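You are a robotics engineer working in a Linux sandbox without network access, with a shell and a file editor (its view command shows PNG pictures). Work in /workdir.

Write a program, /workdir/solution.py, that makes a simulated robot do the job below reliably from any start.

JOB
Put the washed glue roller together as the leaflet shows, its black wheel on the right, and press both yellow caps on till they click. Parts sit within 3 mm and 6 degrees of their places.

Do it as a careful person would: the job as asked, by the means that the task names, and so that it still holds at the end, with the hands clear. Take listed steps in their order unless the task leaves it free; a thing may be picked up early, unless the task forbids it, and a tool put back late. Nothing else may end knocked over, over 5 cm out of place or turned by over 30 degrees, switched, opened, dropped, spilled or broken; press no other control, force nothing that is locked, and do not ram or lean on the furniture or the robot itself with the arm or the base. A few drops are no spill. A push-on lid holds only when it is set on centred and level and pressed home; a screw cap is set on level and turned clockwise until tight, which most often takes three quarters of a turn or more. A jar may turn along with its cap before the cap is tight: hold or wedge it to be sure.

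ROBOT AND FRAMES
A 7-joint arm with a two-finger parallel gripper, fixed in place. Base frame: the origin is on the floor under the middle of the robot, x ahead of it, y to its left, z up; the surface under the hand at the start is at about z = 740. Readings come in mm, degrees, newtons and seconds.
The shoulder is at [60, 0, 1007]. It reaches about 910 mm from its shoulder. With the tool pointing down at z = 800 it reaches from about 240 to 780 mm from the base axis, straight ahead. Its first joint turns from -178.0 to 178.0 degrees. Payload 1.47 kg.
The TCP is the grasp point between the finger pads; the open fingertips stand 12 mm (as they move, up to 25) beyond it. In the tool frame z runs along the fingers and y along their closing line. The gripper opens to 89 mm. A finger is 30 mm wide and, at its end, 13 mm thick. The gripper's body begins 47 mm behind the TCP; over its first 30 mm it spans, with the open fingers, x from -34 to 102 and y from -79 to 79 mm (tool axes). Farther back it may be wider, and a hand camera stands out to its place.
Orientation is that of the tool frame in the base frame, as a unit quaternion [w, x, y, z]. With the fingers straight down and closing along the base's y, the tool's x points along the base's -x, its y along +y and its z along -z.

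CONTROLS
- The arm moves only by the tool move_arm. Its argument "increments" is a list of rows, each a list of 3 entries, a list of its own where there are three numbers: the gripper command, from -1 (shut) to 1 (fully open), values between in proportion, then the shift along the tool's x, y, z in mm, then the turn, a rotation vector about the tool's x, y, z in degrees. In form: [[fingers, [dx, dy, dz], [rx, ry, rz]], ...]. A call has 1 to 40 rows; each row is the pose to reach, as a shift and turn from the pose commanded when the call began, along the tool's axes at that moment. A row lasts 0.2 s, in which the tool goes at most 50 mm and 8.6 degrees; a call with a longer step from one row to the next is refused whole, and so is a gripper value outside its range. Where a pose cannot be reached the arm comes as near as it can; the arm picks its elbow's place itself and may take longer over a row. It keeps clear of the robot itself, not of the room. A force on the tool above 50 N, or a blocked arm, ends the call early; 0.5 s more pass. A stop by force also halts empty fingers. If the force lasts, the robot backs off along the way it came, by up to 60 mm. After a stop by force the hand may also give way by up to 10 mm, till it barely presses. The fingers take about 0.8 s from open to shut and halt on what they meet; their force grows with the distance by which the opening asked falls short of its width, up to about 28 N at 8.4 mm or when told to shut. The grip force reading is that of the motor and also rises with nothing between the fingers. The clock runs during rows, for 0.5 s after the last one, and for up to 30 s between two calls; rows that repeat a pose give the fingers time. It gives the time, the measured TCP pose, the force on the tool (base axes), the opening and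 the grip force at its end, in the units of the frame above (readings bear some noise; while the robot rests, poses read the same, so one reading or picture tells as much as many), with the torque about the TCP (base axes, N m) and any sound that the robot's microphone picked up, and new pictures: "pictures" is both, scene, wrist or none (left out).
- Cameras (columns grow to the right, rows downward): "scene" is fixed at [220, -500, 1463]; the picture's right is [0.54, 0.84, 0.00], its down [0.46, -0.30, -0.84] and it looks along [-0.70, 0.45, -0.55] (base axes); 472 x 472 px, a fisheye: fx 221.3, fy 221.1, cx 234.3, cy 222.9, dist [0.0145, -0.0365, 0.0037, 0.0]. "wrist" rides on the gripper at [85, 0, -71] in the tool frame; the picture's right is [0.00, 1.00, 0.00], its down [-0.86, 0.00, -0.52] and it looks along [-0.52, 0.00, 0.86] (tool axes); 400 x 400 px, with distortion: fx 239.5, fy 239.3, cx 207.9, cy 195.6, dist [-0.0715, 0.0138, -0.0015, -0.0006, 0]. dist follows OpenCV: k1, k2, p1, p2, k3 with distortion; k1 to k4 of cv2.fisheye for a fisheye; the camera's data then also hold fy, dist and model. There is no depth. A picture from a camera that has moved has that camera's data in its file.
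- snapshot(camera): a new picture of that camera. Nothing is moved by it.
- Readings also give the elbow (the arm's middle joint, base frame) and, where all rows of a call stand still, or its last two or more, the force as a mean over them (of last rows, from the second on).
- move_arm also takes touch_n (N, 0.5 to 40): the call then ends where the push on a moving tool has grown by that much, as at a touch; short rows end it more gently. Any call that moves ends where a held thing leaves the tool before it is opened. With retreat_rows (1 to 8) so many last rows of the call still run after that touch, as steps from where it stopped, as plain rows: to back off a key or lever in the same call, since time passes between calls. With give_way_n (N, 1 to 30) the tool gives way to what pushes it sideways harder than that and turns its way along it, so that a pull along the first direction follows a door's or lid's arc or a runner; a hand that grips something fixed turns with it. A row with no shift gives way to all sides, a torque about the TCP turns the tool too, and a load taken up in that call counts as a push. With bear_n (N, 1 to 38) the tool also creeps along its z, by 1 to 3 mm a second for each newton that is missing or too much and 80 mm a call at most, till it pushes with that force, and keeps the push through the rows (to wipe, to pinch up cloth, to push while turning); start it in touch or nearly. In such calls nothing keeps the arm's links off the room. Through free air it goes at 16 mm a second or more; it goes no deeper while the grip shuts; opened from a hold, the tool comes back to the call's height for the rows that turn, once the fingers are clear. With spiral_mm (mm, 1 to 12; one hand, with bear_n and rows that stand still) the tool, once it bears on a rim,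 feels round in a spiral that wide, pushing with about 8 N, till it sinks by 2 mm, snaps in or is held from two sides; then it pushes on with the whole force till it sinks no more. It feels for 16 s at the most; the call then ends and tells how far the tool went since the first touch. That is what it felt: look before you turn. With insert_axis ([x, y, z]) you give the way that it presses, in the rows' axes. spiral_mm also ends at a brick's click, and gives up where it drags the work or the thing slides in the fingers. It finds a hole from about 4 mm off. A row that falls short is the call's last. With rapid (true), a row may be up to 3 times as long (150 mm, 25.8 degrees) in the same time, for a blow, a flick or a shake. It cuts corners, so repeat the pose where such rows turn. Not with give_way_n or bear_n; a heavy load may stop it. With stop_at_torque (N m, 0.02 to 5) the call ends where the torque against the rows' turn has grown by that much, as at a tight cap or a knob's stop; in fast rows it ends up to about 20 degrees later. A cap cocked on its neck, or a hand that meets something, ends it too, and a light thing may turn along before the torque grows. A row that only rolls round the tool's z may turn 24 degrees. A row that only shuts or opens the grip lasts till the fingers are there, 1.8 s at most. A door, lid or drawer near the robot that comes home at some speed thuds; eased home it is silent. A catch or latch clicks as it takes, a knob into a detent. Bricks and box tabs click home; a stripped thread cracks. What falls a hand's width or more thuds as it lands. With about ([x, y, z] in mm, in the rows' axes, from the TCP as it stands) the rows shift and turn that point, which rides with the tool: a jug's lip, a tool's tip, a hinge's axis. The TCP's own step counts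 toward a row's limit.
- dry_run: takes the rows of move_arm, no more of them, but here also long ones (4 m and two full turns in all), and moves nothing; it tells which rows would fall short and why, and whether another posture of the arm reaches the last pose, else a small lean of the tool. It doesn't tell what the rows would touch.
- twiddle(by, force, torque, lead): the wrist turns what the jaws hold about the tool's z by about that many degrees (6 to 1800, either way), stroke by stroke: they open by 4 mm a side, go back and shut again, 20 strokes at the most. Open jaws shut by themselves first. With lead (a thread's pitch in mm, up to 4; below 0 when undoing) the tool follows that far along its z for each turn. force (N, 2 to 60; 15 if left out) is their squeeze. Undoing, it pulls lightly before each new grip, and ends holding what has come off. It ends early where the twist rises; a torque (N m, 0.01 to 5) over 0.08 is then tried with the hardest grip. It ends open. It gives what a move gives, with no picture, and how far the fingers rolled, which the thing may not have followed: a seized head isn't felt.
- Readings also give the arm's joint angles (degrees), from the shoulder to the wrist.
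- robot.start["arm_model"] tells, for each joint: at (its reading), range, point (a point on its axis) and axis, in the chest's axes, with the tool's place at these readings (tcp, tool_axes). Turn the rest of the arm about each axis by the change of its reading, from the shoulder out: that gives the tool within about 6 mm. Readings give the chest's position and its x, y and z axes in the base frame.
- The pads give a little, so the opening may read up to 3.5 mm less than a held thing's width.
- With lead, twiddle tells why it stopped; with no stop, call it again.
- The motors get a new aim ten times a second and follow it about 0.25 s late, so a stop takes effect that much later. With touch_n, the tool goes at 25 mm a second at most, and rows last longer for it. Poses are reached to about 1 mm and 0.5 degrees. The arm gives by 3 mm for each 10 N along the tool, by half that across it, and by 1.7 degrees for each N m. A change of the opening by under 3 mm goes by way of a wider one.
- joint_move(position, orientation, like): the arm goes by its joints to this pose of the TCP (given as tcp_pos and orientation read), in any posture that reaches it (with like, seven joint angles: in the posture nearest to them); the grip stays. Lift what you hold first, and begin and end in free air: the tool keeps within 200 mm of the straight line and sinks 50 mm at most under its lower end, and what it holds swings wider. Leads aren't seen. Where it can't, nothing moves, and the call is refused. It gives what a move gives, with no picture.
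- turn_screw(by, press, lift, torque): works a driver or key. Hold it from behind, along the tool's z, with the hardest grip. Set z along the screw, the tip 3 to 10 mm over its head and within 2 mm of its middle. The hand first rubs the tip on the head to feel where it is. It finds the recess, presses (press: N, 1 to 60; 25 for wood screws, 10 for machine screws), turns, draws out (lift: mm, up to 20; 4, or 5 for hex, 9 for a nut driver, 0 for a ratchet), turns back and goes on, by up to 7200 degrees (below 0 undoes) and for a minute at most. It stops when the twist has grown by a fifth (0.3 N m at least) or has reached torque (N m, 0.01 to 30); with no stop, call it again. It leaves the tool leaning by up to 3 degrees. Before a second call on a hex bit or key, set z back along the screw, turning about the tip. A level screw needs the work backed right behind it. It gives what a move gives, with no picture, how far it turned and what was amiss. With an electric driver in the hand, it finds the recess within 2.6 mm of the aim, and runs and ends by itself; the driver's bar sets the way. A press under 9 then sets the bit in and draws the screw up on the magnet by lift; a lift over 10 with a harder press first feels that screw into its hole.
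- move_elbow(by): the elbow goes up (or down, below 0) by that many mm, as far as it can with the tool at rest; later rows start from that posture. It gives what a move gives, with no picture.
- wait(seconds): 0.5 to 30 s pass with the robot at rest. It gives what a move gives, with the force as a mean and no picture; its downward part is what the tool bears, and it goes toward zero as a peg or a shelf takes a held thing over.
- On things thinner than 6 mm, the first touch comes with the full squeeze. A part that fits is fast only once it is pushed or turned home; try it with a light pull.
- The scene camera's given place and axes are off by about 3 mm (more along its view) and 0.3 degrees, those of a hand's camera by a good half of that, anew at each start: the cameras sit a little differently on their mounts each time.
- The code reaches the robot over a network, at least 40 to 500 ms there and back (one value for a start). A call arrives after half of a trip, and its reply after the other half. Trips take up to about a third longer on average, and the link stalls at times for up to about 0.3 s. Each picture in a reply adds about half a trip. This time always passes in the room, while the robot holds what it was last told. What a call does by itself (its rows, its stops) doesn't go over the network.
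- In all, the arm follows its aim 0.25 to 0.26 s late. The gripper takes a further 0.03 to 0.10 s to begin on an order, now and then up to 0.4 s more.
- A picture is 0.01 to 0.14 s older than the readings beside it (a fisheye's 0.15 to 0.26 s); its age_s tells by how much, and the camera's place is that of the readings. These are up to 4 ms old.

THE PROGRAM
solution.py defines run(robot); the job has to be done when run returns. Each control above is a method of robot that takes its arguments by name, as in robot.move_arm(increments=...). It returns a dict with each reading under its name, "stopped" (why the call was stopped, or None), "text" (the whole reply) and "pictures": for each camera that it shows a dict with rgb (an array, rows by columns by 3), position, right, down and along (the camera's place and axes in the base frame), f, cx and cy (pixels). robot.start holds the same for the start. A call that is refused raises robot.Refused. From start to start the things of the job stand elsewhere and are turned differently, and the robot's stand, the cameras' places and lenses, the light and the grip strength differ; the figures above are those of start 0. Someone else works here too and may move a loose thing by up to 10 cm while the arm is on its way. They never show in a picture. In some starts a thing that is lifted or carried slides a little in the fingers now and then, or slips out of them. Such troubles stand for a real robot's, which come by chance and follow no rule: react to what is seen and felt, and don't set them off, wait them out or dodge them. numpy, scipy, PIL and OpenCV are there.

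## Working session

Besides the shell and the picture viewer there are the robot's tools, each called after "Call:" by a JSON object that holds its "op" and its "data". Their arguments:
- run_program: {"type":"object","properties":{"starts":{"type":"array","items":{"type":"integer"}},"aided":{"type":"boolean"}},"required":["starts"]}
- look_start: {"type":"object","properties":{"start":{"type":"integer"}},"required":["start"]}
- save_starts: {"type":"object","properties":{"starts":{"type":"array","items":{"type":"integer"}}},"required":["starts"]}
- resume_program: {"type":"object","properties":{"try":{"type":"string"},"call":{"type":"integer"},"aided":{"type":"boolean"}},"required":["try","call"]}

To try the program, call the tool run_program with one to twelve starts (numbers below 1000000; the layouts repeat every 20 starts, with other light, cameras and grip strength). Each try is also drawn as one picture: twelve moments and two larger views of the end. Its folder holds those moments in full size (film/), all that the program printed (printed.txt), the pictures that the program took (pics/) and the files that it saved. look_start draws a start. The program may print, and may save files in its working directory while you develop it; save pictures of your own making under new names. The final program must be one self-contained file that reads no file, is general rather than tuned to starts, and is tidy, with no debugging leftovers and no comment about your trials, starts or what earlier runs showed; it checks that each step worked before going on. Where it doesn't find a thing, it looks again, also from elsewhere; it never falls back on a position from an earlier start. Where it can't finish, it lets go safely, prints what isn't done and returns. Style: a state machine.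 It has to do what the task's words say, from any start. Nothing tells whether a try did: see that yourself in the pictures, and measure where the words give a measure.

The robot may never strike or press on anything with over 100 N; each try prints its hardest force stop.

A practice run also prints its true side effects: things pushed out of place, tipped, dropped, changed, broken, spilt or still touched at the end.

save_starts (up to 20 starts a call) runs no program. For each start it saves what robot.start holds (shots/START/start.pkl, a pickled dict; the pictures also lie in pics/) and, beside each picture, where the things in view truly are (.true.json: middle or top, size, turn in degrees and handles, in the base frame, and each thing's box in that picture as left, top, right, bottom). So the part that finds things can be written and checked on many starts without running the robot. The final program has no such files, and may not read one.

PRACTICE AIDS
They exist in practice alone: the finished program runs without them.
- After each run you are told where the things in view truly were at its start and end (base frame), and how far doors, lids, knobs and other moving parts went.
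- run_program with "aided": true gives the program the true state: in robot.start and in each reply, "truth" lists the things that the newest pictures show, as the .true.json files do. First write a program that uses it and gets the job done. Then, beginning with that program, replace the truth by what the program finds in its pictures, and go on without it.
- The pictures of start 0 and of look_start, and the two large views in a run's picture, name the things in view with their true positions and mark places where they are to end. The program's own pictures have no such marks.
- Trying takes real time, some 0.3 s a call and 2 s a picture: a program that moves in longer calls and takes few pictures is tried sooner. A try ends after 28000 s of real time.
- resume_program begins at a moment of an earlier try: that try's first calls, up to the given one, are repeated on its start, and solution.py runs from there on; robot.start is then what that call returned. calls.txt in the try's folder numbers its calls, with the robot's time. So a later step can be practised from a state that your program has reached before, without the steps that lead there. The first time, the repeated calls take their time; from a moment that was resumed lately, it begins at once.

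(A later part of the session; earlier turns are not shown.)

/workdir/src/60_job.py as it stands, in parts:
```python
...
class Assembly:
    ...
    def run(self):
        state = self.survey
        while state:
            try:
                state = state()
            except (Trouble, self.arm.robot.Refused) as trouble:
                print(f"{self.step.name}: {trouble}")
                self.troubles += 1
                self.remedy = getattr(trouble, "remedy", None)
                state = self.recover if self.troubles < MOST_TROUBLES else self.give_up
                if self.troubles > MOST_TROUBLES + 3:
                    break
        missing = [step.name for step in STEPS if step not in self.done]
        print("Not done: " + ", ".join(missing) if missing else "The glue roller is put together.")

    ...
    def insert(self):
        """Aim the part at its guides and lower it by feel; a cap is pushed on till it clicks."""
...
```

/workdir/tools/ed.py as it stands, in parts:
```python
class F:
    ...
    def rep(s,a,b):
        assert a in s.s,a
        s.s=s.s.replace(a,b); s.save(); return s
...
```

```bash
cd /workdir && cat src/20_shapes.py
```

```text
# ---------------------------------------------------------------- shapes

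# A way to grip a shape: the fingers close along one of its axes, on faces that are so wide apart,
# at one of the anchors. Their tips sink below the anchor; the faces rise above it.
Grip = collections.namedtuple("Grip", "axis width anchors sinks rise cost")


class Shape:
    """A solid of boxes and of rods along its axes, with the edges that a camera can see."""

    def __init__(self, colour=None, rests=(), twins=()):
        self.colour = colour
        self.rests = rests                      # how it may lie on a level floor, the usual way first
        self.regrips = (0,) * len(rests)        # how many more grips it takes from each of these
        self.twins = [np.eye(4), *twins]        # turns that leave it looking the same
        self.lookalikes = []                    # turns that leave its outline much the same
        self.grips = []
        self.rolls = False
        self.low, self.high = np.zeros((0, 3)), np.zeros((0, 3))
        self.rods, self.round_sides, self.coloured_rods = [], [], []
        self.points, self.tangents = np.zeros((0, 3)), np.zeros((0, 3))
        self.patches = np.zeros((0, 3))         # points of its surface that have its colour
        self.black_patches = np.zeros((0, 3))

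    def shell(self):
        return self.skin(7.0)

    def bounds(self):
        return self.skin(6.0).min(0), self.skin(6.0).max(0)

    def radius(self):
        return float(norm(self.skin(30.0)).max())

    def box(self, a, b):
        self.low = np.vstack([self.low, np.minimum(a, b)])
        self.high = np.vstack([self.high, np.maximum(a, b)])

    def rod(self, centre, axis, a, b, radius, outlined=True, coloured=False):
        self.rods.append((np.array(centre, float), axis, min(a, b), max(a, b), radius))
        if coloured:
            self.coloured_rods.append(self.rods[-1])
        if outlined:
            self.round_sides.append(self.rods[-1])

    def edge(self, a, b, spacing=3.0, trim=1.2):
        a, b = np.array(a, float), np.array(b, float)
        length = norm(b - a)
        trim = min(trim, 0.4 * length)
        count = max(1, round((length - 2 * trim) / spacing))
        steps = trim + (length - 2 * trim) * (np.arange(count) + 0.5) / count
        self.points = np.vstack([self.points, a + steps[:, None] * unit(b - a)])
        self.tangents = np.vstack([self.tangents, np.tile(unit(b - a), (count, 1))])

    def loop(self, corners, z, **style):
        for a, b in zip(corners, corners[1:] + corners[:1]):
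            self.edge((*a, z), (*b, z), **style)

    def rectangle(self, a, b, z, **style):
        self.loop([(-a, -b), (a, -b), (a, b), (-a, b)], z, **style)

    def ring(self, centre, axis, radius, count, arc=(0, 360)):
        angles = np.radians(np.linspace(*arc, count, endpoint=False))[:, None]
        u, v = np.eye(3)[(axis + 1) % 3], np.eye(3)[(axis + 2) % 3]
        self.points = np.vstack([self.points, centre + radius * (np.cos(angles) * u + np.sin(angles) * v)])
        self.tangents = np.vstack([self.tangents, np.cos(angles) * v - np.sin(angles) * u])

    def paint(self, xs, ys, zs):
        self.patches = np.vstack([self.patches, list(itertools.product(xs, ys, zs))])

    def outline(self, eye):
        """Points and tangents of all edges, with the rods' sides as seen from the eye."""
        points, tangents = [self.points], [self.tangents]
        for centre, axis, a, b, radius in self.round_sides:
            along = np.eye(3)[axis]
            toward = (eye - centre) * (1 - along)
            share = min(radius / norm(toward), 0.99)
            steps = np.arange(a + 1, b - 0.7, min(3.0, (b - a) / 8))[:, None] * along
            for side in (1, -1):
                out = share * unit(toward) + side * np.sqrt(1 - share ** 2) * np.cross(along, unit(toward))
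                points.append(centre + radius * out + steps)
                tangents.append(np.tile(along, (len(steps), 1)))
        return np.vstack(points), np.vstack(tangents)

    def hides(self, eye, points, grow=-0.3, coloured=False):
        """Which points lie behind the solid (or its coloured part), grown by so much, as seen from the eye."""
        rays = points - eye
        rays = np.where(np.abs(rays) < 1e-9, 1e-9, rays)
        a = (self.low - grow - eye)[:, None] / rays
        b = (self.high + grow - eye)[:, None] / rays
        enter, leave = np.minimum(a, b).max(2), np.maximum(a, b).min(2)
        hidden = ((enter < leave) & (enter < 1) & (leave > 0)).any(0)
        for centre, axis, low, high, radius in self.coloured_rods if coloured else self.rods:
            across = [i for i in range(3) if i != axis]
            start, flat = (eye - centre)[across], rays[:, across]
            square, half = (flat ** 2).sum(1), flat @ start
            reach = half ** 2 - square * (start @ start - (radius + grow) ** 2)
            root = np.sqrt(np.maximum(reach, 0))
            a, b = (low - grow - eye[axis]) / rays[:, axis], (high + grow - eye[axis]) / rays[:, axis]
            enter = np.maximum((-half - root) / square, np.minimum(a, b))
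            leave = np.minimum((-half + root) / square, np.maximum(a, b))
            hidden |= (reach > 0) & (enter < leave) & (enter < 1) & (leave > 0)
        return hidden

    def clearance(self, points, limit):
        """How near the nearest of the points comes to the solid (below 0 inside), up to a limit."""
        def outside(excess):
            return (norm(np.maximum(excess, 0)) + np.minimum(excess.max(-1), 0)).min()

        points = points[((points > self.bounds[0] - limit) & (points < self.bounds[1] + limit)).all(1)]
        if not len(points):
            return limit
        near = ((points.max(0) > self.low - limit) & (points.min(0) < self.high + limit)).all(1)
        gaps = [outside(np.maximum(low - points, points - high)) for low, high in zip(self.low[near], self.high[near])]
        for centre, axis, low, high, radius in self.rods:
            radial = norm((points - centre) * (1 - np.eye(3)[axis])) - radius
            gaps.append(outside(np.c_[radial, np.maximum(low - points[:, axis], points[:, axis] - high)]))
        return min(gaps + [limit])

    def skin(self, spacing):
        """Points all over the surface."""
        def steps(a, b):
            return np.linspace(a, b, int(np.ceil((b - a) / spacing)) + 1)

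        points = []
        for low, high in zip(self.low, self.high):
            grid = np.stack(np.meshgrid(*map(steps, low, high)), -1).reshape(-1, 3)
            points.append(grid[((grid == low) | (grid == high)).any(1)])
        for centre, axis, low, high, radius in self.rods:
            angles = steps(0, 2 * np.pi * radius)[1:, None] / radius
            e = np.roll(np.eye(3), -axis, axis=0)
            circle = centre + radius * (np.cos(angles) * e[1] + np.sin(angles) * e[2])
            points += [circle + h * e[0] for h in steps(low, high)]
        return np.vstack(points)


def frame_shape():
    """Origin on the table between the axle slots; x to the right, the posts toward -y."""
    s = Shape("red", [shift()])
    s.box((-89.7, -81.8, 0), (89.7, 54.4, 10.3))
    s.box((-86, -78, 0), (86, 50.5, 12))
    for z in (10.3, 4.0):
        s.loop([(-89.7, -81.8), (89.7, -81.8), (89.7, 54.4), (-89.7, 54.4)], z, trim=4, spacing=4)
    s.paint((-84, -55, -20, 20, 55, 84), (-75, -42, -15, 15, 46), (12,))
    for side in (1, -1):
        inner, middle, outer = 66.1 * side, 72.0 * side, 78.0 * side
        s.box((inner, -23.9, 0), (outer, -4.6, 105.9))
        s.box((inner, -23.9, 0), (outer, 22.6, 52))
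        s.box((inner, -23.9, 0), (outer, 37.9, 48))
        s.box((inner, 4.6, 0), (outer, 22.6, 105.9))
        s.box((inner, 26.4, 0), (outer, 37.9, 105.9))
        s.box((middle, 4.6, 0), (outer, 37.9, 105.9))
        s.box((-50, 29.3 * side, 0), (50, 32.7 * side, 18))
        s.loop([(inner, -23.9), (outer, -23.9), (outer, -4.6), (inner, -4.6)], 105.9, spacing=2)
        s.loop([(inner, 4.6), (outer, 4.6), (outer, 37.9), (inner, 37.9), (inner, 26.4),
                (middle, 26.4), (middle, 22.6), (inner, 22.6)], 105.9, spacing=2)
        for x in (inner, outer):
            for y, z in ((-23.9, 12), (37.9, 12), (-4.6, 52), (4.6, 52)):
                s.edge((x, y, z), (x, y, 105.9), spacing=4)
        for y in (22.6, 26.4):
            s.edge((inner, y, 48), (inner, y, 105.9), spacing=4)
        s.edge((inner, -23.9, 12), (inner, 37.9, 12), spacing=4)
        s.paint((inner, outer), (-14, 13, 32), (40, 70, 98))
        s.rod((40 * side, -56, 0), 2, 12, 65.6, 6.8, coloured=True)
        s.rod((40 * side, -56, 0), 2, 65.6, 75.0, 3.5, outlined=False)
        s.ring((40 * side, -56, 65.6), 2, 6.8, 16)
    return s


def trough_shape():
    s = Shape("grey", [shift(z=14), shift(z=13.5) @ turn(x=180), shift(z=27.7) @ turn(x=90),
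                       shift(z=63.6) @ turn(y=90)], [turn(z=180)])
    s.regrips, s.lookalikes = (0, 2, 2, 1), [turn(x=180)]
    s.box((-63.6, -27.7, -14), (63.6, 27.7, -11))
    for side in (1, -1):
        s.box((-63.6, 25.3 * side, -14), (63.6, 27.7 * side, 13.5))
        s.box((61.2 * side, -27.7, -14), (63.6 * side, 27.7, 13.5))
    s.grips = [Grip(1, 56, [(x, 0, 0) for x in (0, -18, 18, -46, 46)], (4, 0), 13, 0),
               Grip(2, 28, [(x, y, 0) for x in (0, -46, 46) for y in (14, -14)], (4,), 13, 2)]
    for x, y, radius in ((63.6, 27.7, 6.9), (61.2, 25.3, 4.5)):
        for side in (1, -1):
            s.edge((-56.7, y * side, 13.5), (56.7, y * side, 13.5), spacing=4)
            s.edge((x * side, -20.8, 13.5), (x * side, 20.8, 13.5), spacing=2)
        for angle, corner in zip(range(0, 360, 90), ((1, 1), (-1, 1), (-1, -1), (1, -1))):
            s.ring((56.7 * corner[0], 20.8 * corner[1], 13.5), 2, radius, 5, (angle + 9, angle + 99))
    s.rectangle(63.6, 27.7, -12, trim=7, spacing=4)
    s.paint((-50, -25, 0, 25, 50), (-26.5, 26.5), (13.5,))
    s.paint((-50, -25, 0, 25, 50), (-14, 0, 14), (-14, -11))
    s.paint((-50, -25, 0, 25, 50), (-27.7, 27.7), (0,))
    return s


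def wiper_shape():
    s = Shape("blue", [shift(z=1.5) @ turn(x=angle) @ shift(z=25) for angle in (90, 0, 25, 48, 68)], [turn(z=180)])
    s.regrips = (0,) + (np.inf,) * 4
    s.box((-71.2, -1.5, -26), (71.2, 1.5, -3.6))
    s.box((-15.9, -1.5, -26), (15.9, 1.5, 26))
    s.grips = [Grip(0, 32, [(0, 0, 10)], (10, 7, 4), 13, 0), Grip(1, 3, [(0, 0, 13)], (10, 13, 6), 13, 5),
               Grip(0, 32, [(0, 0, 8)], (1.2,), 1.5, 6),
               Grip(2, 52, [(0, 0, 0)], (1.2,), 1.5, 7), Grip(2, 22.4, [(x, 0, -14.8) for x in (36, -36, 55, -55)], (1.2,), 1.5, 8)]
    for y in (1.5, -1.5):
        s.edge((-71.2, y, -26), (71.2, y, -26))
        s.edge((-13, y, 26), (13, y, 26), spacing=2)
        for side in (1, -1):
            s.edge((71.2 * side, y, -26), (71.2 * side, y, -3.6), spacing=1.5)
            s.edge((71.2 * side, y, -3.6), (15.9 * side, y, -3.6))
            s.edge((15.9 * side, y, -3.6), (15.9 * side, y, 23), spacing=2)
    for side, z in itertools.product((1, -1), (-26, -3.6)):
        s.edge((71.2 * side, -1.5, z), (71.2 * side, 1.5, z), spacing=0.4, trim=0.9)
    s.paint((-64, -54, -30, -20, -8, 8, 20, 30, 54, 64), (-1.5, 1.5), (-18, -10))
    s.paint((-9, 0, 9), (-1.5, 1.5), (2, 11, 19))
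    return s


def roller_shape(colour, radius, in_forks, wheel):
    """Origin in the middle of the barrel, x along the axle toward the wheel, if it has one."""
    s = Shape(colour, [shift(z=radius + 0.3), shift(z=in_forks)], [] if wheel else [turn(z=180)])
    s.rolls, s.regrips = True, (0, np.inf)
    s.grips = [Grip(1, 2 * radius, [(x, 0, 0) for x in xs], (8, 6, 4), 1, cost)
               for xs, cost in (((10 * wheel, 24, -20), 0), ((36, -35), 1 + 4 * wheel))]
    centre = (0, 0, 0)
    s.rod(centre, 0, -53.2, 53.2, radius, coloured=True)
    s.rod(centre, 0, -81.6, 86 if wheel else 81.6, 3.95, outlined=False)
    for side in (1, -1):
        s.rod(centre, 0, 53.2 * side, 60 * side, 3.95)
        s.rod(centre, 0, 64.5 * side, 81.6 * side, 3.95)
        s.rod(centre, 0, 60 * side, 63.8 * side, 6.2, outlined=False)
        s.ring((53.1 * side, 0, 0), 0, radius - 0.25, 40)
        s.ring((53.3 * side, 0, 0), 0, 4.0, 12)
        s.ring((60 * side, 0, 0), 0, 6.0, 12)
        if side < 0 or not wheel:
            s.ring((81.5 * side, 0, 0), 0, 3.8, 10)
    if wheel:
        s.rod(centre, 0, 86.1, 99.6, 20.7)
        s.ring((86.1, 0, 0), 0, 20.5, 32)
        s.ring((99.6, 0, 0), 0, 20.5, 32)
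        s.black_patches = np.array([(93, *20.7 * direction(angle)[:2]) for angle in range(0, 360, 15)])
    for angle in range(0, 360, 30):
        y, z, _ = radius * direction(angle)
        s.paint((-45, -27, -9, 9, 27, 45), (y,), (z,))
    return s


def cap_shape():
    """The channel runs along y and opens toward -z."""
    s = Shape("yellow", [shift(z=9.8), shift(z=9.4) @ turn(x=180), shift(z=9.6) @ turn(y=90),
                         shift(z=13.7) @ turn(x=90)], [turn(z=180)])
    s.regrips, s.lookalikes = (0, 2, 1, 1), [turn(y=angle) for angle in (90, 180, 270)]
    s.box((-9.6, -13.7, -2), (9.6, 13.7, 9.4))
    s.grips = [Grip(0, 20, [(0, 0, 0)], (4, 7, 1), 10, 0), Grip(1, 28, [(0, 0, 0), (0, 0, 5)], (4, 7, 1), 10, 3),
               Grip(2, 20, [(0, 0, 0)], (4, 7, 1), 10, 5)]
    s.rectangle(9.6, 13.7, 9.4, spacing=1.5, trim=2)
    for side in (1, -1):
        s.box((6.5 * side, -13.7, -9.8), (9.6 * side, 13.7, 0))
        for x in (6.5, 9.6):
            s.edge((x * side, -13.7, -9.8), (x * side, 13.7, -9.8), spacing=1.5)
        s.edge((-6.5, 13.7 * side, -2), (6.5, 13.7 * side, -2), spacing=1.5)
        for y in (13.7, -13.7):
            s.edge((9.6 * side, y, -9.8), (9.6 * side, y, 9.4), spacing=1.5)
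            s.edge((6.5 * side, y, -9.8), (6.5 * side, y, -2), spacing=1.5)
            s.edge((6.5 * side, y, -9.8), (9.6 * side, y, -9.8), spacing=1.5)
    s.paint((-6, 0, 6), (-10, 0, 10), (9.4,))
    s.paint((-4, 4), (-10, 0, 10), (-2,))
    s.paint((-9.6, 9.6), (-10, 0, 10), (-6, 0, 6))
    s.paint((-6, 0, 6), (-13.7, 13.7), (1, 6))
    return s


def shelf_shape():
    s = Shape("beech", [shift(z=4.8), shift(z=23.9) @ turn(x=90)], [turn(z=180), turn(x=180), turn(y=180)])
    s.regrips = (0, np.inf)
    s.box((-56, -23.9, -4.7), (56, 23.9, 4.7))
    s.grips = [Grip(1, 48, [(0, 0, 0), (-12, 0, 0), (12, 0, 0)], (2.8,), 4.7, 0), Grip(2, 10, [(0, 10, 0), (0, -10, 0)], (4,), 13, 2)]
    for z in (4.7, -4.7):
        s.rectangle(56, 23.9, z, spacing=2.5, trim=2)
        for x in (40, -40):
            s.ring((x, 0, z), 2, 4.1, 16)
    s.paint((-51, -28, -10, 10, 28, 51), (-18, 0, 18), (-4.7, 4.7))
    return s


def rack_shape():
    """Origin on the table under the rubber roller's forks; the wiper's pegs lie toward +y."""
    s = Shape("oak", [shift()])
    s.box((-74, -120, 0), (74, 108, 8))
    for z in (8, 1):
        s.loop([(-74, -120), (74, -120), (74, 108), (-74, 108)], z, spacing=5, trim=3)
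    s.paint((-60, -20, 20, 60), (-112, -45, -28, 28, 50, 98), (8,))
    for side, flank in itertools.product((1, -1), (1, -1)):
        for y, axle in ((0, 34), (-80, 38)):
            s.box((65 * side, y, 0), (70.5 * side, y + 12.2 * flank, axle - 4))
            s.box((65 * side, y + 5 * flank, 0), (70.5 * side, y + 12.2 * flank, axle + 7))
            s.loop([(65 * side, y + 5 * flank), (70.5 * side, y + 5 * flank),
                    (70.5 * side, y + 12.2 * flank), (65 * side, y + 12.2 * flank)], axle + 7)
        s.box((42.5 * side, 74 + 2.3 * flank, 0), (47.5 * side, 74 + 10 * flank, 22))
        s.loop([(42.5 * side, 74 + 2.3 * flank), (47.5 * side, 74 + 2.3 * flank),
                (47.5 * side, 74 + 10 * flank), (42.5 * side, 74 + 10 * flank)], 22)
    return s


def leaflet_shape():
    """A tent of card. Origin at the foot of the printed face, z up that face, y into the tent."""
    s = Shape("white", [turn(x=-30)])
    for depth, height in ((3, 299), (40, 295), (80, 252), (120, 204), (168, 155)):
        s.box((-210, 0, 0.5 * (depth - 40) * (depth > 40)), (210, depth, height))
    corners = [(-210, 0, 1), (210, 0, 1), (210, 0, 298), (-210, 0, 298)]
    for a, b in zip(corners, corners[1:] + corners[:1]):
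        s.edge(a, b, spacing=10)
    s.paint((-190, -85, -55, 55, 85, 190), (0,), (25, 70, 110, 170, 220, 285))
    return s


def reach_of_tips(opening):
    """How far the fingertips stand beyond the TCP."""
    return float(np.interp(opening, (0, 25, 44, 58, 71, 89), (25, 25, 23.7, 21, 17.8, 12.2)))


@functools.cache
def gripper_shape(opening, as_seen=False):
    """The hand in the tool frame: all that may collide, or only what hides things from its camera."""
    s = Shape()
    gap, tip = opening / 2, reach_of_tips(opening)
    for side in (1, -1):
        s.box((-15, gap * side, tip - 45), (15, (gap + (9 if as_seen else 13)) * side, tip))
        s.box((-15, gap * side, tip - 45), (15, (gap + 13) * side, tip - 16))
        s.box((-18, gap * side, tip - 54), (18, (gap + 23) * side, tip - 39))
        s.box((-18, gap * side, -77), (18, max(gap + 35, 50) * side, tip - 52))
    if not as_seen:
        s.box((-22, -52, -130), (22, 52, -44))
        s.box((-35, -40, -130), (33, 40, -44))
        s.box((33, -21, -130), (106, 21, -48))
        s.box((-67, -22, -126), (-35, 22, -75))
        s.box((-50, -50, -300), (50, 50, -130))
    return s


FRAME, RACK, LEAFLET = frame_shape(), rack_shape(), leaflet_shape()
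TROUGH, WIPER, CAP, SHELF = trough_shape(), wiper_shape(), cap_shape(), shelf_shape()
BRASS, RUBBER = roller_shape("brass", 19.9, 30, wheel=True), roller_shape("black", 11.9, 26, wheel=False)


class Thing:
    """A shape at a pose. Its slack tells how far a fit may shift and turn it, along its slack axes."""
    ON_TABLE = (30, 30, 0.3, 0.08, 0.08, 20)
    FREE = (30, 30, 30, 20, 20, 20)

    def __init__(self, shape, at, slack=ON_TABLE, slack_axes=np.eye(3)):
        self.shape, self.pose = shape, at
        self.slack, self.slack_axes = slack, slack_axes
        self.support = 0.0      # share of its visible edges that the last fit found
        self.clarity = 0.0      # the same, faint edges counting for less
        self.seen = 0           # how many edge points were in view
        self.credit = 0.0       # how sure it is to be there

    @property
    def position(self):
        return self.pose[:3, 3]

    @property
    def evidence(self):
        """How much more of its edges the pictures show than they would by chance."""
        return self.seen * (self.clarity - 0.2)

    @property
    def sure(self):
        return self.support > (0.6 if self.shape.rolls else 0.68) and self.credit > 0.3

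    def move(self, six):
        """Shift it and turn it about its origin, in the base frame's axes."""
        self.pose = pose(self.position + six[:3], (turn(*six[3:]) @ self.pose)[:3, :3])

    def hides(self, eye, points, grow):
        rays = unit(points - eye)
        near = norm(np.cross(self.position - eye, rays)) < self.shape.radius + 2
        hidden = np.zeros(len(points), bool)
        if near.any():
            back = inverse(self.pose)
            hidden[near] = self.shape.hides(apply(back, eye), apply(back, points[near]), grow)
        return hidden
```

```bash
cd /workdir && cat src/30_vision.py src/40_search.py
```

```text
# ---------------------------------------------------------------- seeing

CAMERA_IN_TOOL = shift(85.3, 0, -70.8) @ turn(y=-31.2) @ turn(z=90)
COLOURS = {     # hue and its spread, range of saturation, range of brightness
    "red": ((2, 13), (0.24, 2), (0.12, 9)),
    "yellow": ((46, 11), (0.5, 2), (0.35, 9)),
    "brass": ((46, 12), (0.45, 2), (0.12, 9)),
    "beech": ((34, 9), (0.22, 0.62), (0.6, 9)),
    "oak": ((26, 9), (0.27, 0.7), (0.5, 9)),
    "blue": ((222, 35), (0.15, 2), (0.12, 9)),
    "black": ((0, 200), (-1, 0.33), (-1, 0.68)),
    "grey": ((0, 200), (-1, 0.2), (0.5, 9)),
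    "white": ((0, 200), (-1, 0.22), (1.28, 9)),
    "table": ((0, 200), (-1, 0.11), (0.5, 9)),
}

# Edge points in the base frame and as pixels, their normals in the picture, and on which side of
# them (1 or -1) the thing's colour lies where they are on its outline against the background.
Edges = collections.namedtuple("Edges", "points pixels normals sides")


class View:
    """A wrist picture with the pose of the camera that took it."""

    def __init__(self, picture, tcp_position, opening, mount, load=None):
        self.data = picture
        self.smooth = cv2.GaussianBlur(picture["rgb"].astype(np.float32), (0, 0), 0.6)
        axes = Rotation.from_matrix(np.c_[picture["right"], picture["down"], picture["along"]]).as_matrix()
        self.tool = pose(picture["position"], axes) @ inverse(CAMERA_IN_TOOL)
        self.tool[:3, 3] = (self.tool[:3, 3] + tcp_position) / 2
        self.mount = mount      # shared estimate of how the camera really sits on the hand
        self.jitter = np.zeros(6)
        self.riders = [Thing(gripper_shape(round(opening), as_seen=True), np.eye(4))] + [load] * bool(load)
        self.maps = {}

    @property
    def camera(self):
        return self.tool @ twist(self.jitter) @ CAMERA_IN_TOOL @ twist(self.mount)

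    def project(self, points):
        local = apply(inverse(self.camera), points)
        return np.stack(self.lens(local[..., 0], local[..., 1], local[..., 2]), -1)

    def lens(self, right, down, along):
        k1, k2, p1, p2, k3 = map(float, self.data["dist"])
        along = np.maximum(along, 1.0)
        x, y = np.clip(right / along, -1.5, 1.5), np.clip(down / along, -1.5, 1.5)
        r = x * x + y * y
        gain = 1 + r * (k1 + r * (k2 + r * k3)) + 2 * (p1 * y + p2 * x)
        return (self.data["f"] * (x * gain + p2 * r) + self.data["cx"],
                self.data["fy"] * (y * gain + p1 * r) + self.data["cy"])

    def rays(self, pixels):
        d = self.data
        matrix = np.array([[d["f"], 0, d["cx"]], [0, d["fy"], d["cy"]], [0, 0, 1.0]])
        flat = cv2.undistortPoints(np.reshape(pixels, (-1, 1, 2)).astype(float), matrix, np.array(d["dist"], float))
        return np.c_[flat[:, 0], np.ones(len(flat))] @ self.camera[:3, :3].T

    def spots(self, points, moves=np.eye(4)[None]):
        """For each move and each point, the index of its pixel in a flattened image."""
        height, width = self.smooth.shape[:2]
        local = (inverse(self.camera) @ moves)[:, :3].transpose(1, 0, 2).astype(np.float32)
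        columns, rows = self.lens(*(local @ np.c_[points, np.ones(len(points))].T.astype(np.float32)))
        return (np.clip(rows + 0.5, 0, height - 1).astype(np.int32) * width
                + np.clip(columns + 0.5, 0, width - 1).astype(np.int32))

    def field_past(self, things):
        """1 where the picture shows the room past the things and the hand, else 0."""
        height, width = self.smooth.shape[:2]
        pixels = np.stack(np.meshgrid(np.arange(2, width, 4), np.arange(2, height, 4)), -1).reshape(-1, 2)
        field = self.shows(self.camera[:3, 3] + 2000 * self.rays(pixels), pixels, things).reshape(height // 4, -1)
        return cv2.resize(field.astype(np.float32), (width, height), interpolation=cv2.INTER_NEAREST)

    def open_field(self):
        return self.field_past([])

    def hsv(self):
        """Hue, saturation and brightness, with the grey of the table as the measure."""
        rgb = self.smooth.reshape(-1, 3)
        top = rgb.max(1)
        grey = rgb[(np.ptp(rgb, axis=1) < 0.17 * top) & (top > 65) & (top < 250)]
        grey = np.vstack([grey, np.full((300, 3), 130.0)])
        warmth = grey[:, 0] / grey[:, 2]
        grey = grey[warmth <= np.percentile(warmth, 45)]
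        tint = np.median(grey / grey.mean(1, keepdims=True), 0) * np.percentile(grey.mean(1), 45)
        return cv2.cvtColor((self.smooth / tint).astype(np.float32), cv2.COLOR_RGB2HSV)

    def likeness(self, colour):
        """How well each pixel has that colour, from 0 to 1."""
        def within(value, low, high, soft):
            return np.clip(np.minimum(value - low, high - value) / soft + 0.5, 0, 1)

        if colour not in self.maps:
            (hue, spread), saturation, brightness = COLOURS[colour]
            h, s, v = np.moveaxis(self.hsv, 2, 0)
            self.maps[colour] = (within(wrap(h - hue), -spread, spread, 4) * within(s, *saturation, 0.08)
                                 * within(v, *brightness, 0.15) * self.open_field).astype(np.float32)
        return self.maps[colour]

    def edginess(self, reach):
        """For eight directions, how clear a colour step lies within so many pixels."""
        if reach not in self.maps:
            dx, dy = (cv2.Sobel(self.smooth, cv2.CV_32F, *order, scale=1 / 8) for order in ((1, 0), (0, 1)))
            slopes = [norm(dx * n[0] + dy * n[1]) for n in map(direction, np.arange(8) * 22.5)]
            layers = []
            for k, slope in enumerate(slopes):
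                step = np.maximum(slope - 1.5 * slopes[k - 4] - 1, 0).astype(np.float32)
                step = step / (step + 5) * cv2.erode(self.open_field, np.ones((5, 5)))
                discs = [cv2.getStructuringElement(cv2.MORPH_ELLIPSE, (2 * r + 1,) * 2) for r in (reach, reach // 2)]
                layers.append(sum(cv2.dilate(step, disc) for disc in discs) / 2)
            self.maps[reach] = np.array(layers)
        return self.maps[reach]

    def shows(self, points, pixels, others=()):
        """Which points lie in the picture, clear of the hand and of the other things."""
        height, width = self.smooth.shape[:2]
        clear = ((pixels > 4) & (pixels < (width - 5, 0.865 * height))).all(1)
        eye = self.camera[:3, 3]
        for rider in self.riders:
            clear &= ~Thing(rider.shape, self.tool @ twist(self.jitter) @ rider.pose).hides(eye, points, 1.2)
        for other in others:
            clear &= ~other.hides(eye, points, 0.4)
        return clear

    def edges_of(self, thing, others=()):
        """The points of the thing's edges that are in sight."""
        camera, back = self.camera, inverse(thing.pose)
        eye = apply(back, camera[:3, 3])
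        local, tangents = thing.shape.outline(eye)
        keep = ~thing.shape.hides(eye, local)
        points, ahead = apply(thing.pose, local[keep]), apply(thing.pose, (local + 0.2 * tangents)[keep])
        pixels = self.project(points)
        along = self.project(ahead) - pixels
        keep = self.shows(points, pixels, others) & (norm(along) > 10 / norm(points - camera[:3, 3]))
        points, pixels, normals = points[keep], pixels[keep], unit(along[keep])[:, ::-1] * (1, -1)
        ends = (apply(back, points + aside * normals @ camera[:3, :2].T) for aside in (1.2, -1.2))
        plus, minus = (thing.shape.hides(eye, eye + 4 * (end - eye), 0, coloured=True) for end in ends)
        return Edges(points, pixels, normals, 1.0 * plus - minus)

    def gradients(self, edges):
        """How many pixels each edge point goes along its normal for a mm along x, y and z."""
        return np.stack([((self.project(edges.points + 0.01 * e) - edges.pixels) * edges.normals).sum(1) / 0.01
                         for e in (X, Y, Z)], 1)

    def steps_across(self, edges, colour, span):
        """Offsets along the edges' normals, the colour step at each, and how well its sides suit the edge."""
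        offsets = np.arange(-span - 2, span + 2.01, 0.5)

        def profile(image, aside):
            spots = edges.pixels + aside * edges.normals[:, ::-1] * (-1, 1)
            spots = spots[:, None] + offsets[:, None] * edges.normals[:, None]
            return cv2.remap(image, spots.astype(np.float32), None, cv2.INTER_CUBIC, borderMode=cv2.BORDER_REPLICATE)

        rgb = sum(profile(self.smooth, aside) for aside in (-1, 0, 1)) / 3
        tint = np.clip(profile(self.likeness(colour), 0), 0, 1)
        plus, minus, sides = tint[:, 8:], tint[:, :-8], edges.sides[:, None]
        inside, outside = np.where(sides > 0, plus, minus), np.where(sides > 0, minus, plus)
        suiting = np.where(sides == 0, 0.7, (0.3 + 0.7 * inside) * (1 - 0.3 * outside))
        return offsets[4:-4], norm(rgb[:, 5:-3] - rgb[:, 3:-5]), suiting

    def nearest_edges(self, edges, colour, span):
        """Along each normal, the offset to the likeliest colour step, its strength and how well it suits."""
        offsets, slope, suiting = self.steps_across(edges, colour, span + 0.5)
        inner, offsets, suiting = slope[:, 1:-1], offsets[1:-1], suiting[:, 1:-1]
        peaks = (inner >= slope[:, :-2]) & (inner > slope[:, 2:])
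        merit = peaks * np.minimum(inner, 20 + 0.3 * inner) * suiting * np.exp(-(offsets / span) ** 2)
        best, rows = merit.argmax(1), np.arange(len(merit))
        a, b, c = (slope[rows, best + k] for k in range(3))
        found = merit.max(1) > 0
        return offsets[best] + found * 0.25 * (a - c) / np.minimum(a - 2 * b + c, -1e-6), found * b, suiting[rows, best]


def levers(gradients, arms):
    return np.c_[gradients, np.radians(np.cross(arms, gradients))]


SCATTER = np.random.default_rng(0).uniform(-1, 1, (4000, 6)).astype(np.float32)


def align(thing, views, others, span):
    """Of many poses within the thing's slack and so many pixels, take the one whose edges fit best."""
    axes = block_diag(thing.slack_axes, thing.slack_axes)
    rows, merits = [np.zeros((0, 6))], []
    for view in views:
        edges = view.edges_of(thing, others)
        if len(edges.points) > 2:
            _, slope, suiting = view.steps_across(edges, thing.shape.colour, span + 3)
            peaks = slope * (slope >= cv2.dilate(slope, np.ones((1, 3))))
            merits.append(suiting * peaks ** 2 / (peaks ** 2 + 60))
            rows.append(levers(view.gradients(edges), edges.points - thing.position) @ axes)
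    if not merits:
        return
    rows, merits = np.vstack(rows), np.vstack(merits)
    limits = np.minimum(2 * np.array(thing.slack), span / np.maximum(np.percentile(np.abs(rows), 97, axis=0), 1e-6))
    rows, width = (2 * rows * limits).astype(np.float32), merits.shape[1]
    best = np.zeros((1, 6), np.float32)
    for spread, blur in ((1, 3), (0.35, 2), (0.15, 1.5), (0.06, 1.5)):
        field = np.max([np.roll(merits, k, 1) * np.exp(-0.5 * (k / blur) ** 2) for k in range(-6, 7)], 0)
        field[:, :3] = field[:, -3:] = 0
        tries = np.vstack([best, best[np.arange(len(SCATTER)) % len(best)] + spread * SCATTER])
        columns = np.clip(tries @ rows.T + width / 2, 0, width - 1).astype(np.int32)
        scores = field.take(columns + width * np.arange(len(rows), dtype=np.int32)).mean(1)
        scores *= 1 - 0.01 * ((tries * limits / thing.slack) ** 2).sum(1)
        best = tries[np.argsort(-scores)[:int(1 + 60 * spread)]]
    thing.move(axes @ (best[0] * limits))


def fit(things, views, others=(), spans=(2.5, 2, 1.5, 1.5), calibrate=False, first=None):
    """Move the things until their edges lie on those of the pictures, within their slack from the first poses.

    With several views each one's pose may give by its reading noise; with calibrate, the
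    camera's mount is estimated too.
    """
    first = first or [thing.pose for thing in things]
    jitter = (0.45, 0.45, 0.45, 0.07, 0.07, 0.07) if len(views) > 1 else (1e-3,) * 6
    mount = (2, 2, 2, 0.25, 0.25, 0.25) if calibrate else (1e-3,) * 6
    stiffness = 1 / np.concatenate([t.slack for t in things] + [jitter] * len(views) + [mount]).astype(float) ** 2
    axes = block_diag(*[t.slack_axes for t in things for _ in range(2)], np.eye(6 * len(views) + 6))
    prior = axes * stiffness @ axes.T
    for span in spans:
        moved = [np.r_[t.position - p[:3, 3], untwist(t.pose @ inverse(p))[3:]] for t, p in zip(things, first)]
        state = np.concatenate(moved + [v.jitter * (len(views) > 1) for v in views] + [views[0].mount * calibrate])
        normal, pull = prior.copy(), -prior @ state
        for i, thing in enumerate(things):
            found = clear = thing.seen = 0
            for j, view in enumerate(views):
                edges = view.edges_of(thing, [t for t in (*things, *others) if t is not thing])
                if len(edges.points) < 3:
                    continue
                offsets, strength, suiting = view.nearest_edges(edges, thing.shape.colour, span)
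                weights = suiting * np.clip((strength - 2.5) / 10, 0, 1) / (1 + (offsets / (0.35 * span)) ** 2) ** 2
                found += np.sum(np.clip((strength - 2) / 4, 0, 1) * (np.abs(offsets) < 0.9))
                clear += np.sum(suiting * strength / (strength + 10) * np.exp(-offsets ** 2))
                thing.seen += len(offsets)
                gradients = view.gradients(edges)
                rows = np.zeros((len(offsets), len(prior)))
                rows[:, 6 * i:6 * i + 6] = levers(gradients, edges.points - thing.position)
                for column, seat in ((6 * (len(things) + j), view.tool), (len(prior) - 6, view.camera)):
                    rows[:, column:column + 6] = -levers(gradients @ seat[:3, :3], apply(inverse(seat), edges.points))
                normal += rows.T @ (rows * weights[:, None])
                pull += rows.T @ (weights * offsets)
            thing.support, thing.clarity = found / max(thing.seen, 1), clear / max(thing.seen, 1)
        steps = np.linalg.solve(normal, pull).reshape(-1, 6)
        for thing, step in zip(things, steps):
            thing.move(step)
        if len(views) > 1:
            for view, step in zip(views, steps[len(things):]):
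                view.jitter = view.jitter + step
        if calibrate:
            views[0].mount += steps[-1]


# ---------------------------------------------------------------- searching

def thinned(points, count):
    return np.linspace(0, len(points) - 1, min(count, len(points))).astype(int)


def tolerance(shape):
    """How coarsely a shape may be searched for."""
    return 12.0 if shape is LEAFLET else 3.0


def colour_marks(thing, view, others, edges):
    """Visible points with the colour they should have: on the thing, on its mark, and round it."""
    camera, shape, gap = view.camera, thing.shape, 2 * tolerance(thing.shape)
    eye = camera[:3, 3]
    marks = []
    for colour, local in ((shape.colour, shape.patches), ("black", shape.black_patches)):
        points = apply(thing.pose, local)
        points = points[~thing.hides(eye, points, -0.3) & view.shows(points, view.project(points), others)]
        marks.append((points[thinned(points, 30)], view.likeness(colour)))
    points, _, normals, _ = edges
    keep = thinned(points, 40)
    aside = gap * normals[keep] @ camera[:3, :2].T
    halo = np.vstack([points[keep] + aside, points[keep] - aside])
    if shape.colour == "grey":
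        around = np.maximum(view.likeness("grey"), view.likeness("red"))
    else:
        around = view.open_field - view.likeness(shape.colour)
    return marks + [(halo[~thing.hides(eye, eye + 3 * (halo - eye), 0.6 * gap)], around)]


def agreement(thing, views, others, moves=np.eye(4)[None]):
    """How well edges and colours agree with the thing after each of the moves (in the base frame)."""
    sums, counts = np.zeros((2, 4, len(moves)))
    for view in views:
        edges = points, _, normals, _ = view.edges_of(thing, others)
        if len(points) < 8:
            continue
        keep = thinned(points, 70)
        layers = np.round(np.degrees(np.arctan2(normals[keep, 1], normals[keep, 0])) / 22.5).astype(int) % 8
        reach = tolerance(thing.shape) * view.data["f"] / norm(thing.position - view.camera[:3, 3])
        outline = points[keep], view.edginess(int(np.clip(round(reach), 1, 7)))
        for k, (marks, image) in enumerate([outline] + colour_marks(thing, view, others, edges)):
            spots = view.spots(marks, moves)
            counts[k] += view.open_field.take(spots).sum(1)
            sums[k] += image.take(spots + (0 if k else layers * view.open_field.size)).sum(1)
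    edge, inner = sums[0] / (counts[0] + 12), sums[1] / (counts[1] + 1)
    if thing.shape.rolls:       # a barrel shines, and shows its colour less purely
        inner = np.minimum(1.45 * inner, 1)
    black, halo = (sums[2:] + 1) / (counts[2:] + 1)
    return edge, (0.05 + 0.95 * inner) * (0.4 + 0.6 * black) * (0.2 + 0.8 * halo)


def credit(thing, views, others):
    """How sure it is that a fitted thing is there, from 0 to 1."""
    return thing.support * thing.seen / (thing.seen + 8) * agreement(thing, views, others)[1][0]


def refit(thing, views, others, slack=None, span=10):
    """A copy of the thing, fitted to the views from up to so many pixels off, with its credit."""
    copy = Thing(thing.shape, thing.pose, slack or thing.slack, thing.slack_axes)
    align(copy, views, others, span)
    fit([copy], views, others, first=[thing.pose])
    copy.credit = credit(copy, views, others)
    return copy


def settle(thing, views, others, slack=Thing.ON_TABLE):
    """A loose part fitted to the views. It is taken to lie another way only where that fits clearly better."""
    best = refit(thing, views, others, slack)
    askew = refit(best, views, others, Thing.FREE)
    before, after = (apply(levelled(thing.shape, t.pose), thing.shape.shell) for t in (best, askew))
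    if askew.clarity > 1.1 * best.clarity and norm(after - before).max() > (3.5 if best.sure else 2):
        best = askew
    return best


def seam_shows(cap, views, others):
    """Whether the upper face of a cap that lies on its side has the dark line where its leg begins."""
    across = np.copysign(9.6, cap.pose[2, 0])
    lines = apply(cap.pose, [[(across, y, z) for y in np.linspace(-10, 10, 15)] for z in np.arange(-5, 1.1, 0.5)])
    dips = []
    for view in views:
        pixels = view.project(lines)
        if view.shows(lines[6], pixels[6], others).all():
            light = np.log(1 + cv2.remap(view.smooth, pixels.astype(np.float32), None, cv2.INTER_LINEAR).sum(2)).mean(1)
            dips.append(((light[:-8] + light[8:]) / 2 - light[4:-4]).max())
    return bool(dips) and np.median(dips) > 0.02


def right_way_up(thing, views, others):
    """Of the poses that give a fitted thing much the same outline, the one that the views bear out."""
    def merit(rival):
        if rival.shape is CAP and abs(rival.pose[2, 0]) > 0.7:
            return rival.evidence * (2 if seam_shows(rival, views, others) else 0.5)
        return rival.evidence * (1 + 0.04 * rival.pose[2, 2])

    rivals = [refit(Thing(thing.shape, thing.pose @ other), views, others, (1, 1, 0.5, 0.5, 0.5, 2), span=3)
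              for other in [np.eye(4)] + thing.shape.lookalikes]
    return max(rivals, key=merit)


def overlaps(thing, others):
    """Whether a thing would stand well inside one of the others."""
    points = apply(thing.pose, thing.shape.shell)
    samples = np.array_split(points[np.random.default_rng(0).permutation(len(points))], 6)
    return any(max(other.shape.clearance(apply(inverse(other.pose), sample), 1.0) for sample in samples)
               < -0.8 * tolerance(other.shape) for other in others)


def best_views(position, views, others, count):
    """The views that show most of what lies round a place, the sharpest first."""
    ring = position + np.array([radius * direction(a) for a in range(0, 360, 45) for radius in (20, 60)])
    merits = [view.shows(ring, view.project(ring), others).mean() / norm(position - view.camera[:3, 3]) for view in views]
    return [views[i] for i in np.argsort(merits)[::-1][:count] if merits[i] > 0.3 * max(merits)]


CELL = 6.0
GRID = np.stack(np.meshgrid(np.arange(-300, 1100, CELL), np.arange(-700, 1100, CELL), [TABLE]), -1)[:, :, 0]


def from_above(views, images, height=0.0, others=(), region=np.ones(GRID.shape[:2], bool)):
    """The mean of the views' images, laid out on a region of the grid at that height over the table."""
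    points = GRID[region] + height * Z
    total, shown = np.zeros(len(points)), np.zeros(len(points))
    for view, image in zip(views, images):
        spots = view.spots(points)[0]
        field = view.open_field.take(spots) > 0
        for other in others:
            field[field] = ~other.hides(view.camera[:3, 3], points[field], 1.0)
        total += image.take(spots) * field
        shown += field
    result = np.zeros(region.shape, np.float32)
    result[region] = total / np.maximum(shown, 1)
    return result


def table_top(views):
    """Which cells of the grid lie on the table: the rectangle round the large grey stretches."""
    grey = from_above(views, [view.likeness("table") for view in views]) > 0.7
    reach = norm((GRID - SHOULDER)[..., :2])
    grey = cv2.morphologyEx((grey & (reach > 260)).astype(np.uint8), cv2.MORPH_OPEN, np.ones((7, 7)))
    contours, _ = cv2.findContours(grey, cv2.RETR_EXTERNAL, cv2.CHAIN_APPROX_SIMPLE)
    if contours:
        largest = max(map(cv2.contourArea, contours))
        box = cv2.minAreaRect(np.vstack([c for c in contours if cv2.contourArea(c) > 0.2 * largest]))
        cv2.fillConvexPoly(grey, np.round(cv2.boxPoints(box)).astype(np.int32), 2)
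    return (grey == 2) & (reach < 950)


def traces(shape, view, others):
    """The pixels that may show the shape. Grey counts only at an edge, or where it covers something else."""
    past_leaflet = view.field_past([thing for thing in others if thing.shape is LEAFLET])
    image = view.likeness(shape.colour) * cv2.erode(past_leaflet, np.ones((13, 13)))
    if shape.colour == "grey":
        covering = 1 - view.field_past([thing for thing in others if thing.shape in (FRAME, RACK)])
        image = cv2.erode(image, np.ones((5, 5))) * np.maximum(view.edginess(1).max(0), covering)
    return cv2.dilate(image, np.ones((3, 3)))


def likely_places(shape, views, others, region, heights, count):
    """Places over a region of the grid where the shape's colour gathers, the likeliest first."""
    images = [traces(shape, view, others) for view in views]
    size = min(shape.radius, 150) / CELL
    shares = np.array([cv2.GaussianBlur(share, (0, 0), 0.4 * size) - 0.7 * cv2.GaussianBlur(share, (0, 0), 1.2 * size)
                       for share in (from_above(views, images, height, others, region) for height in heights)])
    places = []
    while len(places) < count and shares.max() > 0.005:
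        level, *cell = np.unravel_index(shares.argmax(), shares.shape)
        place = GRID[tuple(cell)]
        places.append(place + heights[level] * Z)
        shares[:, norm(GRID - place) < max(0.45 * shape.radius, 20)] = 0
    return places


def floor_under(place, things):
    """The height of the table at a place, or of the base plate that stands there."""
    plates = [thing.shape.high[0, 2] for thing in things if thing.shape in (RACK, FRAME)
              and thing.shape.clearance(apply(inverse(thing.pose), [(*place[:2], TABLE + 2)]), 1.0) < 0]
    return TABLE + max(plates, default=0)


def guesses_at(shape, start, views, others, rises=(0,)):
    """The best poses, each with a score, among those shifted from the start and turned about the vertical."""
    step = 1.3 * tolerance(shape)
    count = min(3 + shape.radius // (2 * step), 11)
    offsets = step * np.arange(-count, count + 1)
    moves = np.array([shift(x, y, z) for x in offsets for y in offsets for z in rises])
    middle = apply(start, shape.patches).mean(0) * (1, 1, 0)
    symmetric = any((start @ twin @ inverse(start))[2, 2] > 0.99 for twin in shape.twins[1:])
    yaws = np.arange(0, 180 if symmetric else 360, min(15.0, np.degrees(2.6 * tolerance(shape) / shape.radius)))
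    if shape is LEAFLET:
        yaws = azimuth(middle) - 90 + yaws[yaws < 130] - 65
    guesses = []
    for yaw in yaws:
        at = shift(*middle) @ turn(z=yaw) @ shift(*-middle) @ start
        scores = np.multiply(*agreement(Thing(shape, at), views[:2], others, moves))
        guesses.append((scores.max(), moves[scores.argmax()] @ at))
    peaks = [g for k, g in enumerate(guesses) if g[0] >= max(guesses[k - 1][0], guesses[(k + 1) % len(guesses)][0])]
    return sorted(peaks, key=lambda guess: -guess[0])[:2]


def most_credible(things, others):
    return max((thing for thing in things if not overlaps(thing, others)), key=credit_of, default=None)


def credit_of(thing):
    return thing.credit if thing else 0.0


def search(shape, views, others, region, rests=None):
    """The most credible thing of that shape that lies on the floor of a region of the grid, or None."""
    best = None
    height = apply(shape.rests[0], shape.patches)[:, 2].mean()
    places = likely_places(shape, views, others, region, [height], 6)
    rests = rests or shape.rests
    for place, rest in [*itertools.product(places[:3], rests), *itertools.product(places[3:], rests[:2])]:
        near, middle = best_views(place, views, others, 3), apply(rest, shape.patches).mean(0)
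        start = shift(*(place - middle)[:2], floor_under(place, others)) @ rest
        found = [refit(Thing(shape, at), near, others, span=4 + tolerance(shape))
                 for _, at in guesses_at(shape, start, near, others)]
        best = max(best, most_credible(found, others), key=credit_of)
        if credit_of(best) > (0.55 if rest is rests[-1] else 0.75) and best.sure:
            break
    return best


def attitudes(shape):
    """Turns that tip a shape every way, about 25 degrees apart; of those that look the same, one."""
    if shape.rolls:
        return [turn(y=pitch) for pitch in ((0, 20, 40, -20, -40) if len(shape.twins) == 1 else (0, 20, 40))]
    kept = []
    for x, y in itertools.product(np.arange(0, 360, 22.5), np.arange(-90, 91, 22.5)):
        tipped = turn(y=y) @ turn(x=x)
        if all((other @ twin)[2, :3] @ tipped[2, :3] < 0.94 for other in kept for twin in shape.twins):
            kept.append(tipped)
    return kept


def search_askew(shape, views, others, region):
    """The same for a thing that leans on others or lies on top of them."""
    found = []
    for place in likely_places(shape, views, others, region, range(10, 131, 15), 2):
        near, guesses = best_views(place, views, others, 4), []
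        for attitude in attitudes(shape):
            start = shift(*place - apply(attitude, shape.patches).mean(0)) @ attitude
            guesses += guesses_at(shape, start, near, others, (-10, 0, 10))
        for _, at in sorted(guesses, key=lambda guess: -guess[0])[:8]:
            found.append(refit(refit(Thing(shape, at), near, others, Thing.FREE, span=12), near, others))
        if any(thing.sure for thing in found):
            break
    return most_credible(found, others)
```

```bash
cd /workdir && cp -r src src_v5 && python3 - <<'E'
import sys; sys.path.insert(0,'tools')
from ed import F
F('src/40_search.py').rep("if merits[i] > 0.3 * max(merits)]","if merits[i] >= 0.3 * max(merits)]")
F('src/60_job.py').rep("except (Trouble, self.arm.robot.Refused) as trouble:","except (Trouble, self.arm.robot.Refused, ValueError) as trouble:")
E
git diff --no-index --stat src_v5 src | tail -3
cat > tools/final.sh <<'E'
#!/bin/bash
cd /workdir; cat src/[1-8]*.py > solution.py; python3 -c "import solution"; md5sum solution.py
E
chmod +x tools/final.sh; tools/final.sh; awk 'length>120{print FILENAME": "FNR": "length}' src/*.py; python3 -m pyflakes solution.py 2>&1 | head; python3 -m pycodestyle --max-line-length=130 solution.py 2>&1 | head; grep -n -B3 -A1 "^# -----" solution.py | head -60
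```

```text
7a4941b929ff9c050f837d825f04d304  solution.py
src/20_shapes.py: 202: 132
src/20_shapes.py: 275: 134
src/40_search.py: 116: 122
src/45_plan.py: 114: 121
src/45_plan.py: 131: 122
src/45_plan.py: 163: 127
src/60_job.py: 104: 124
src/60_job.py: 125: 123
src/60_job.py: 149: 128
src/60_job.py: 269: 122
src/60_job.py: 389: 135
python3.13: No module named pyflakes
python3.13: No module named pycodestyle
19-X, Y, Z = np.eye(3)
20-
21-
22:# ---------------------------------------------------------------- poses
23-
--
94-    return heading((turn(*-lean) @ tool)[:3, 0]), lean
95-
96-
97:# ---------------------------------------------------------------- shapes
98-
--
475-            back = inverse(self.pose)
476-            hidden[near] = self.shape.hides(apply(back, eye), apply(back, points[near]), grow)
477-        return hidden
478:# ---------------------------------------------------------------- seeing
479-
--
729-            views[0].mount += steps[-1]
730-
731-
732:# ---------------------------------------------------------------- searching
733-
--
983-    return most_credible(found, others)
984-
985-
986:# ---------------------------------------------------------------- planning
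987-
--
1193-    return sorted(chosen, key=lambda tool: wrap(yaw_and_lean(tool)[0] - azimuth(target)))
1194-
1195-
1196:# ---------------------------------------------------------------- moving
1197-
--
1296-        return View(picture, self.tool[:3, 3], self.opening, self.mount, load)
1297-
1298-
1299:# ---------------------------------------------------------------- the job
1300-bash: git: command not found
```

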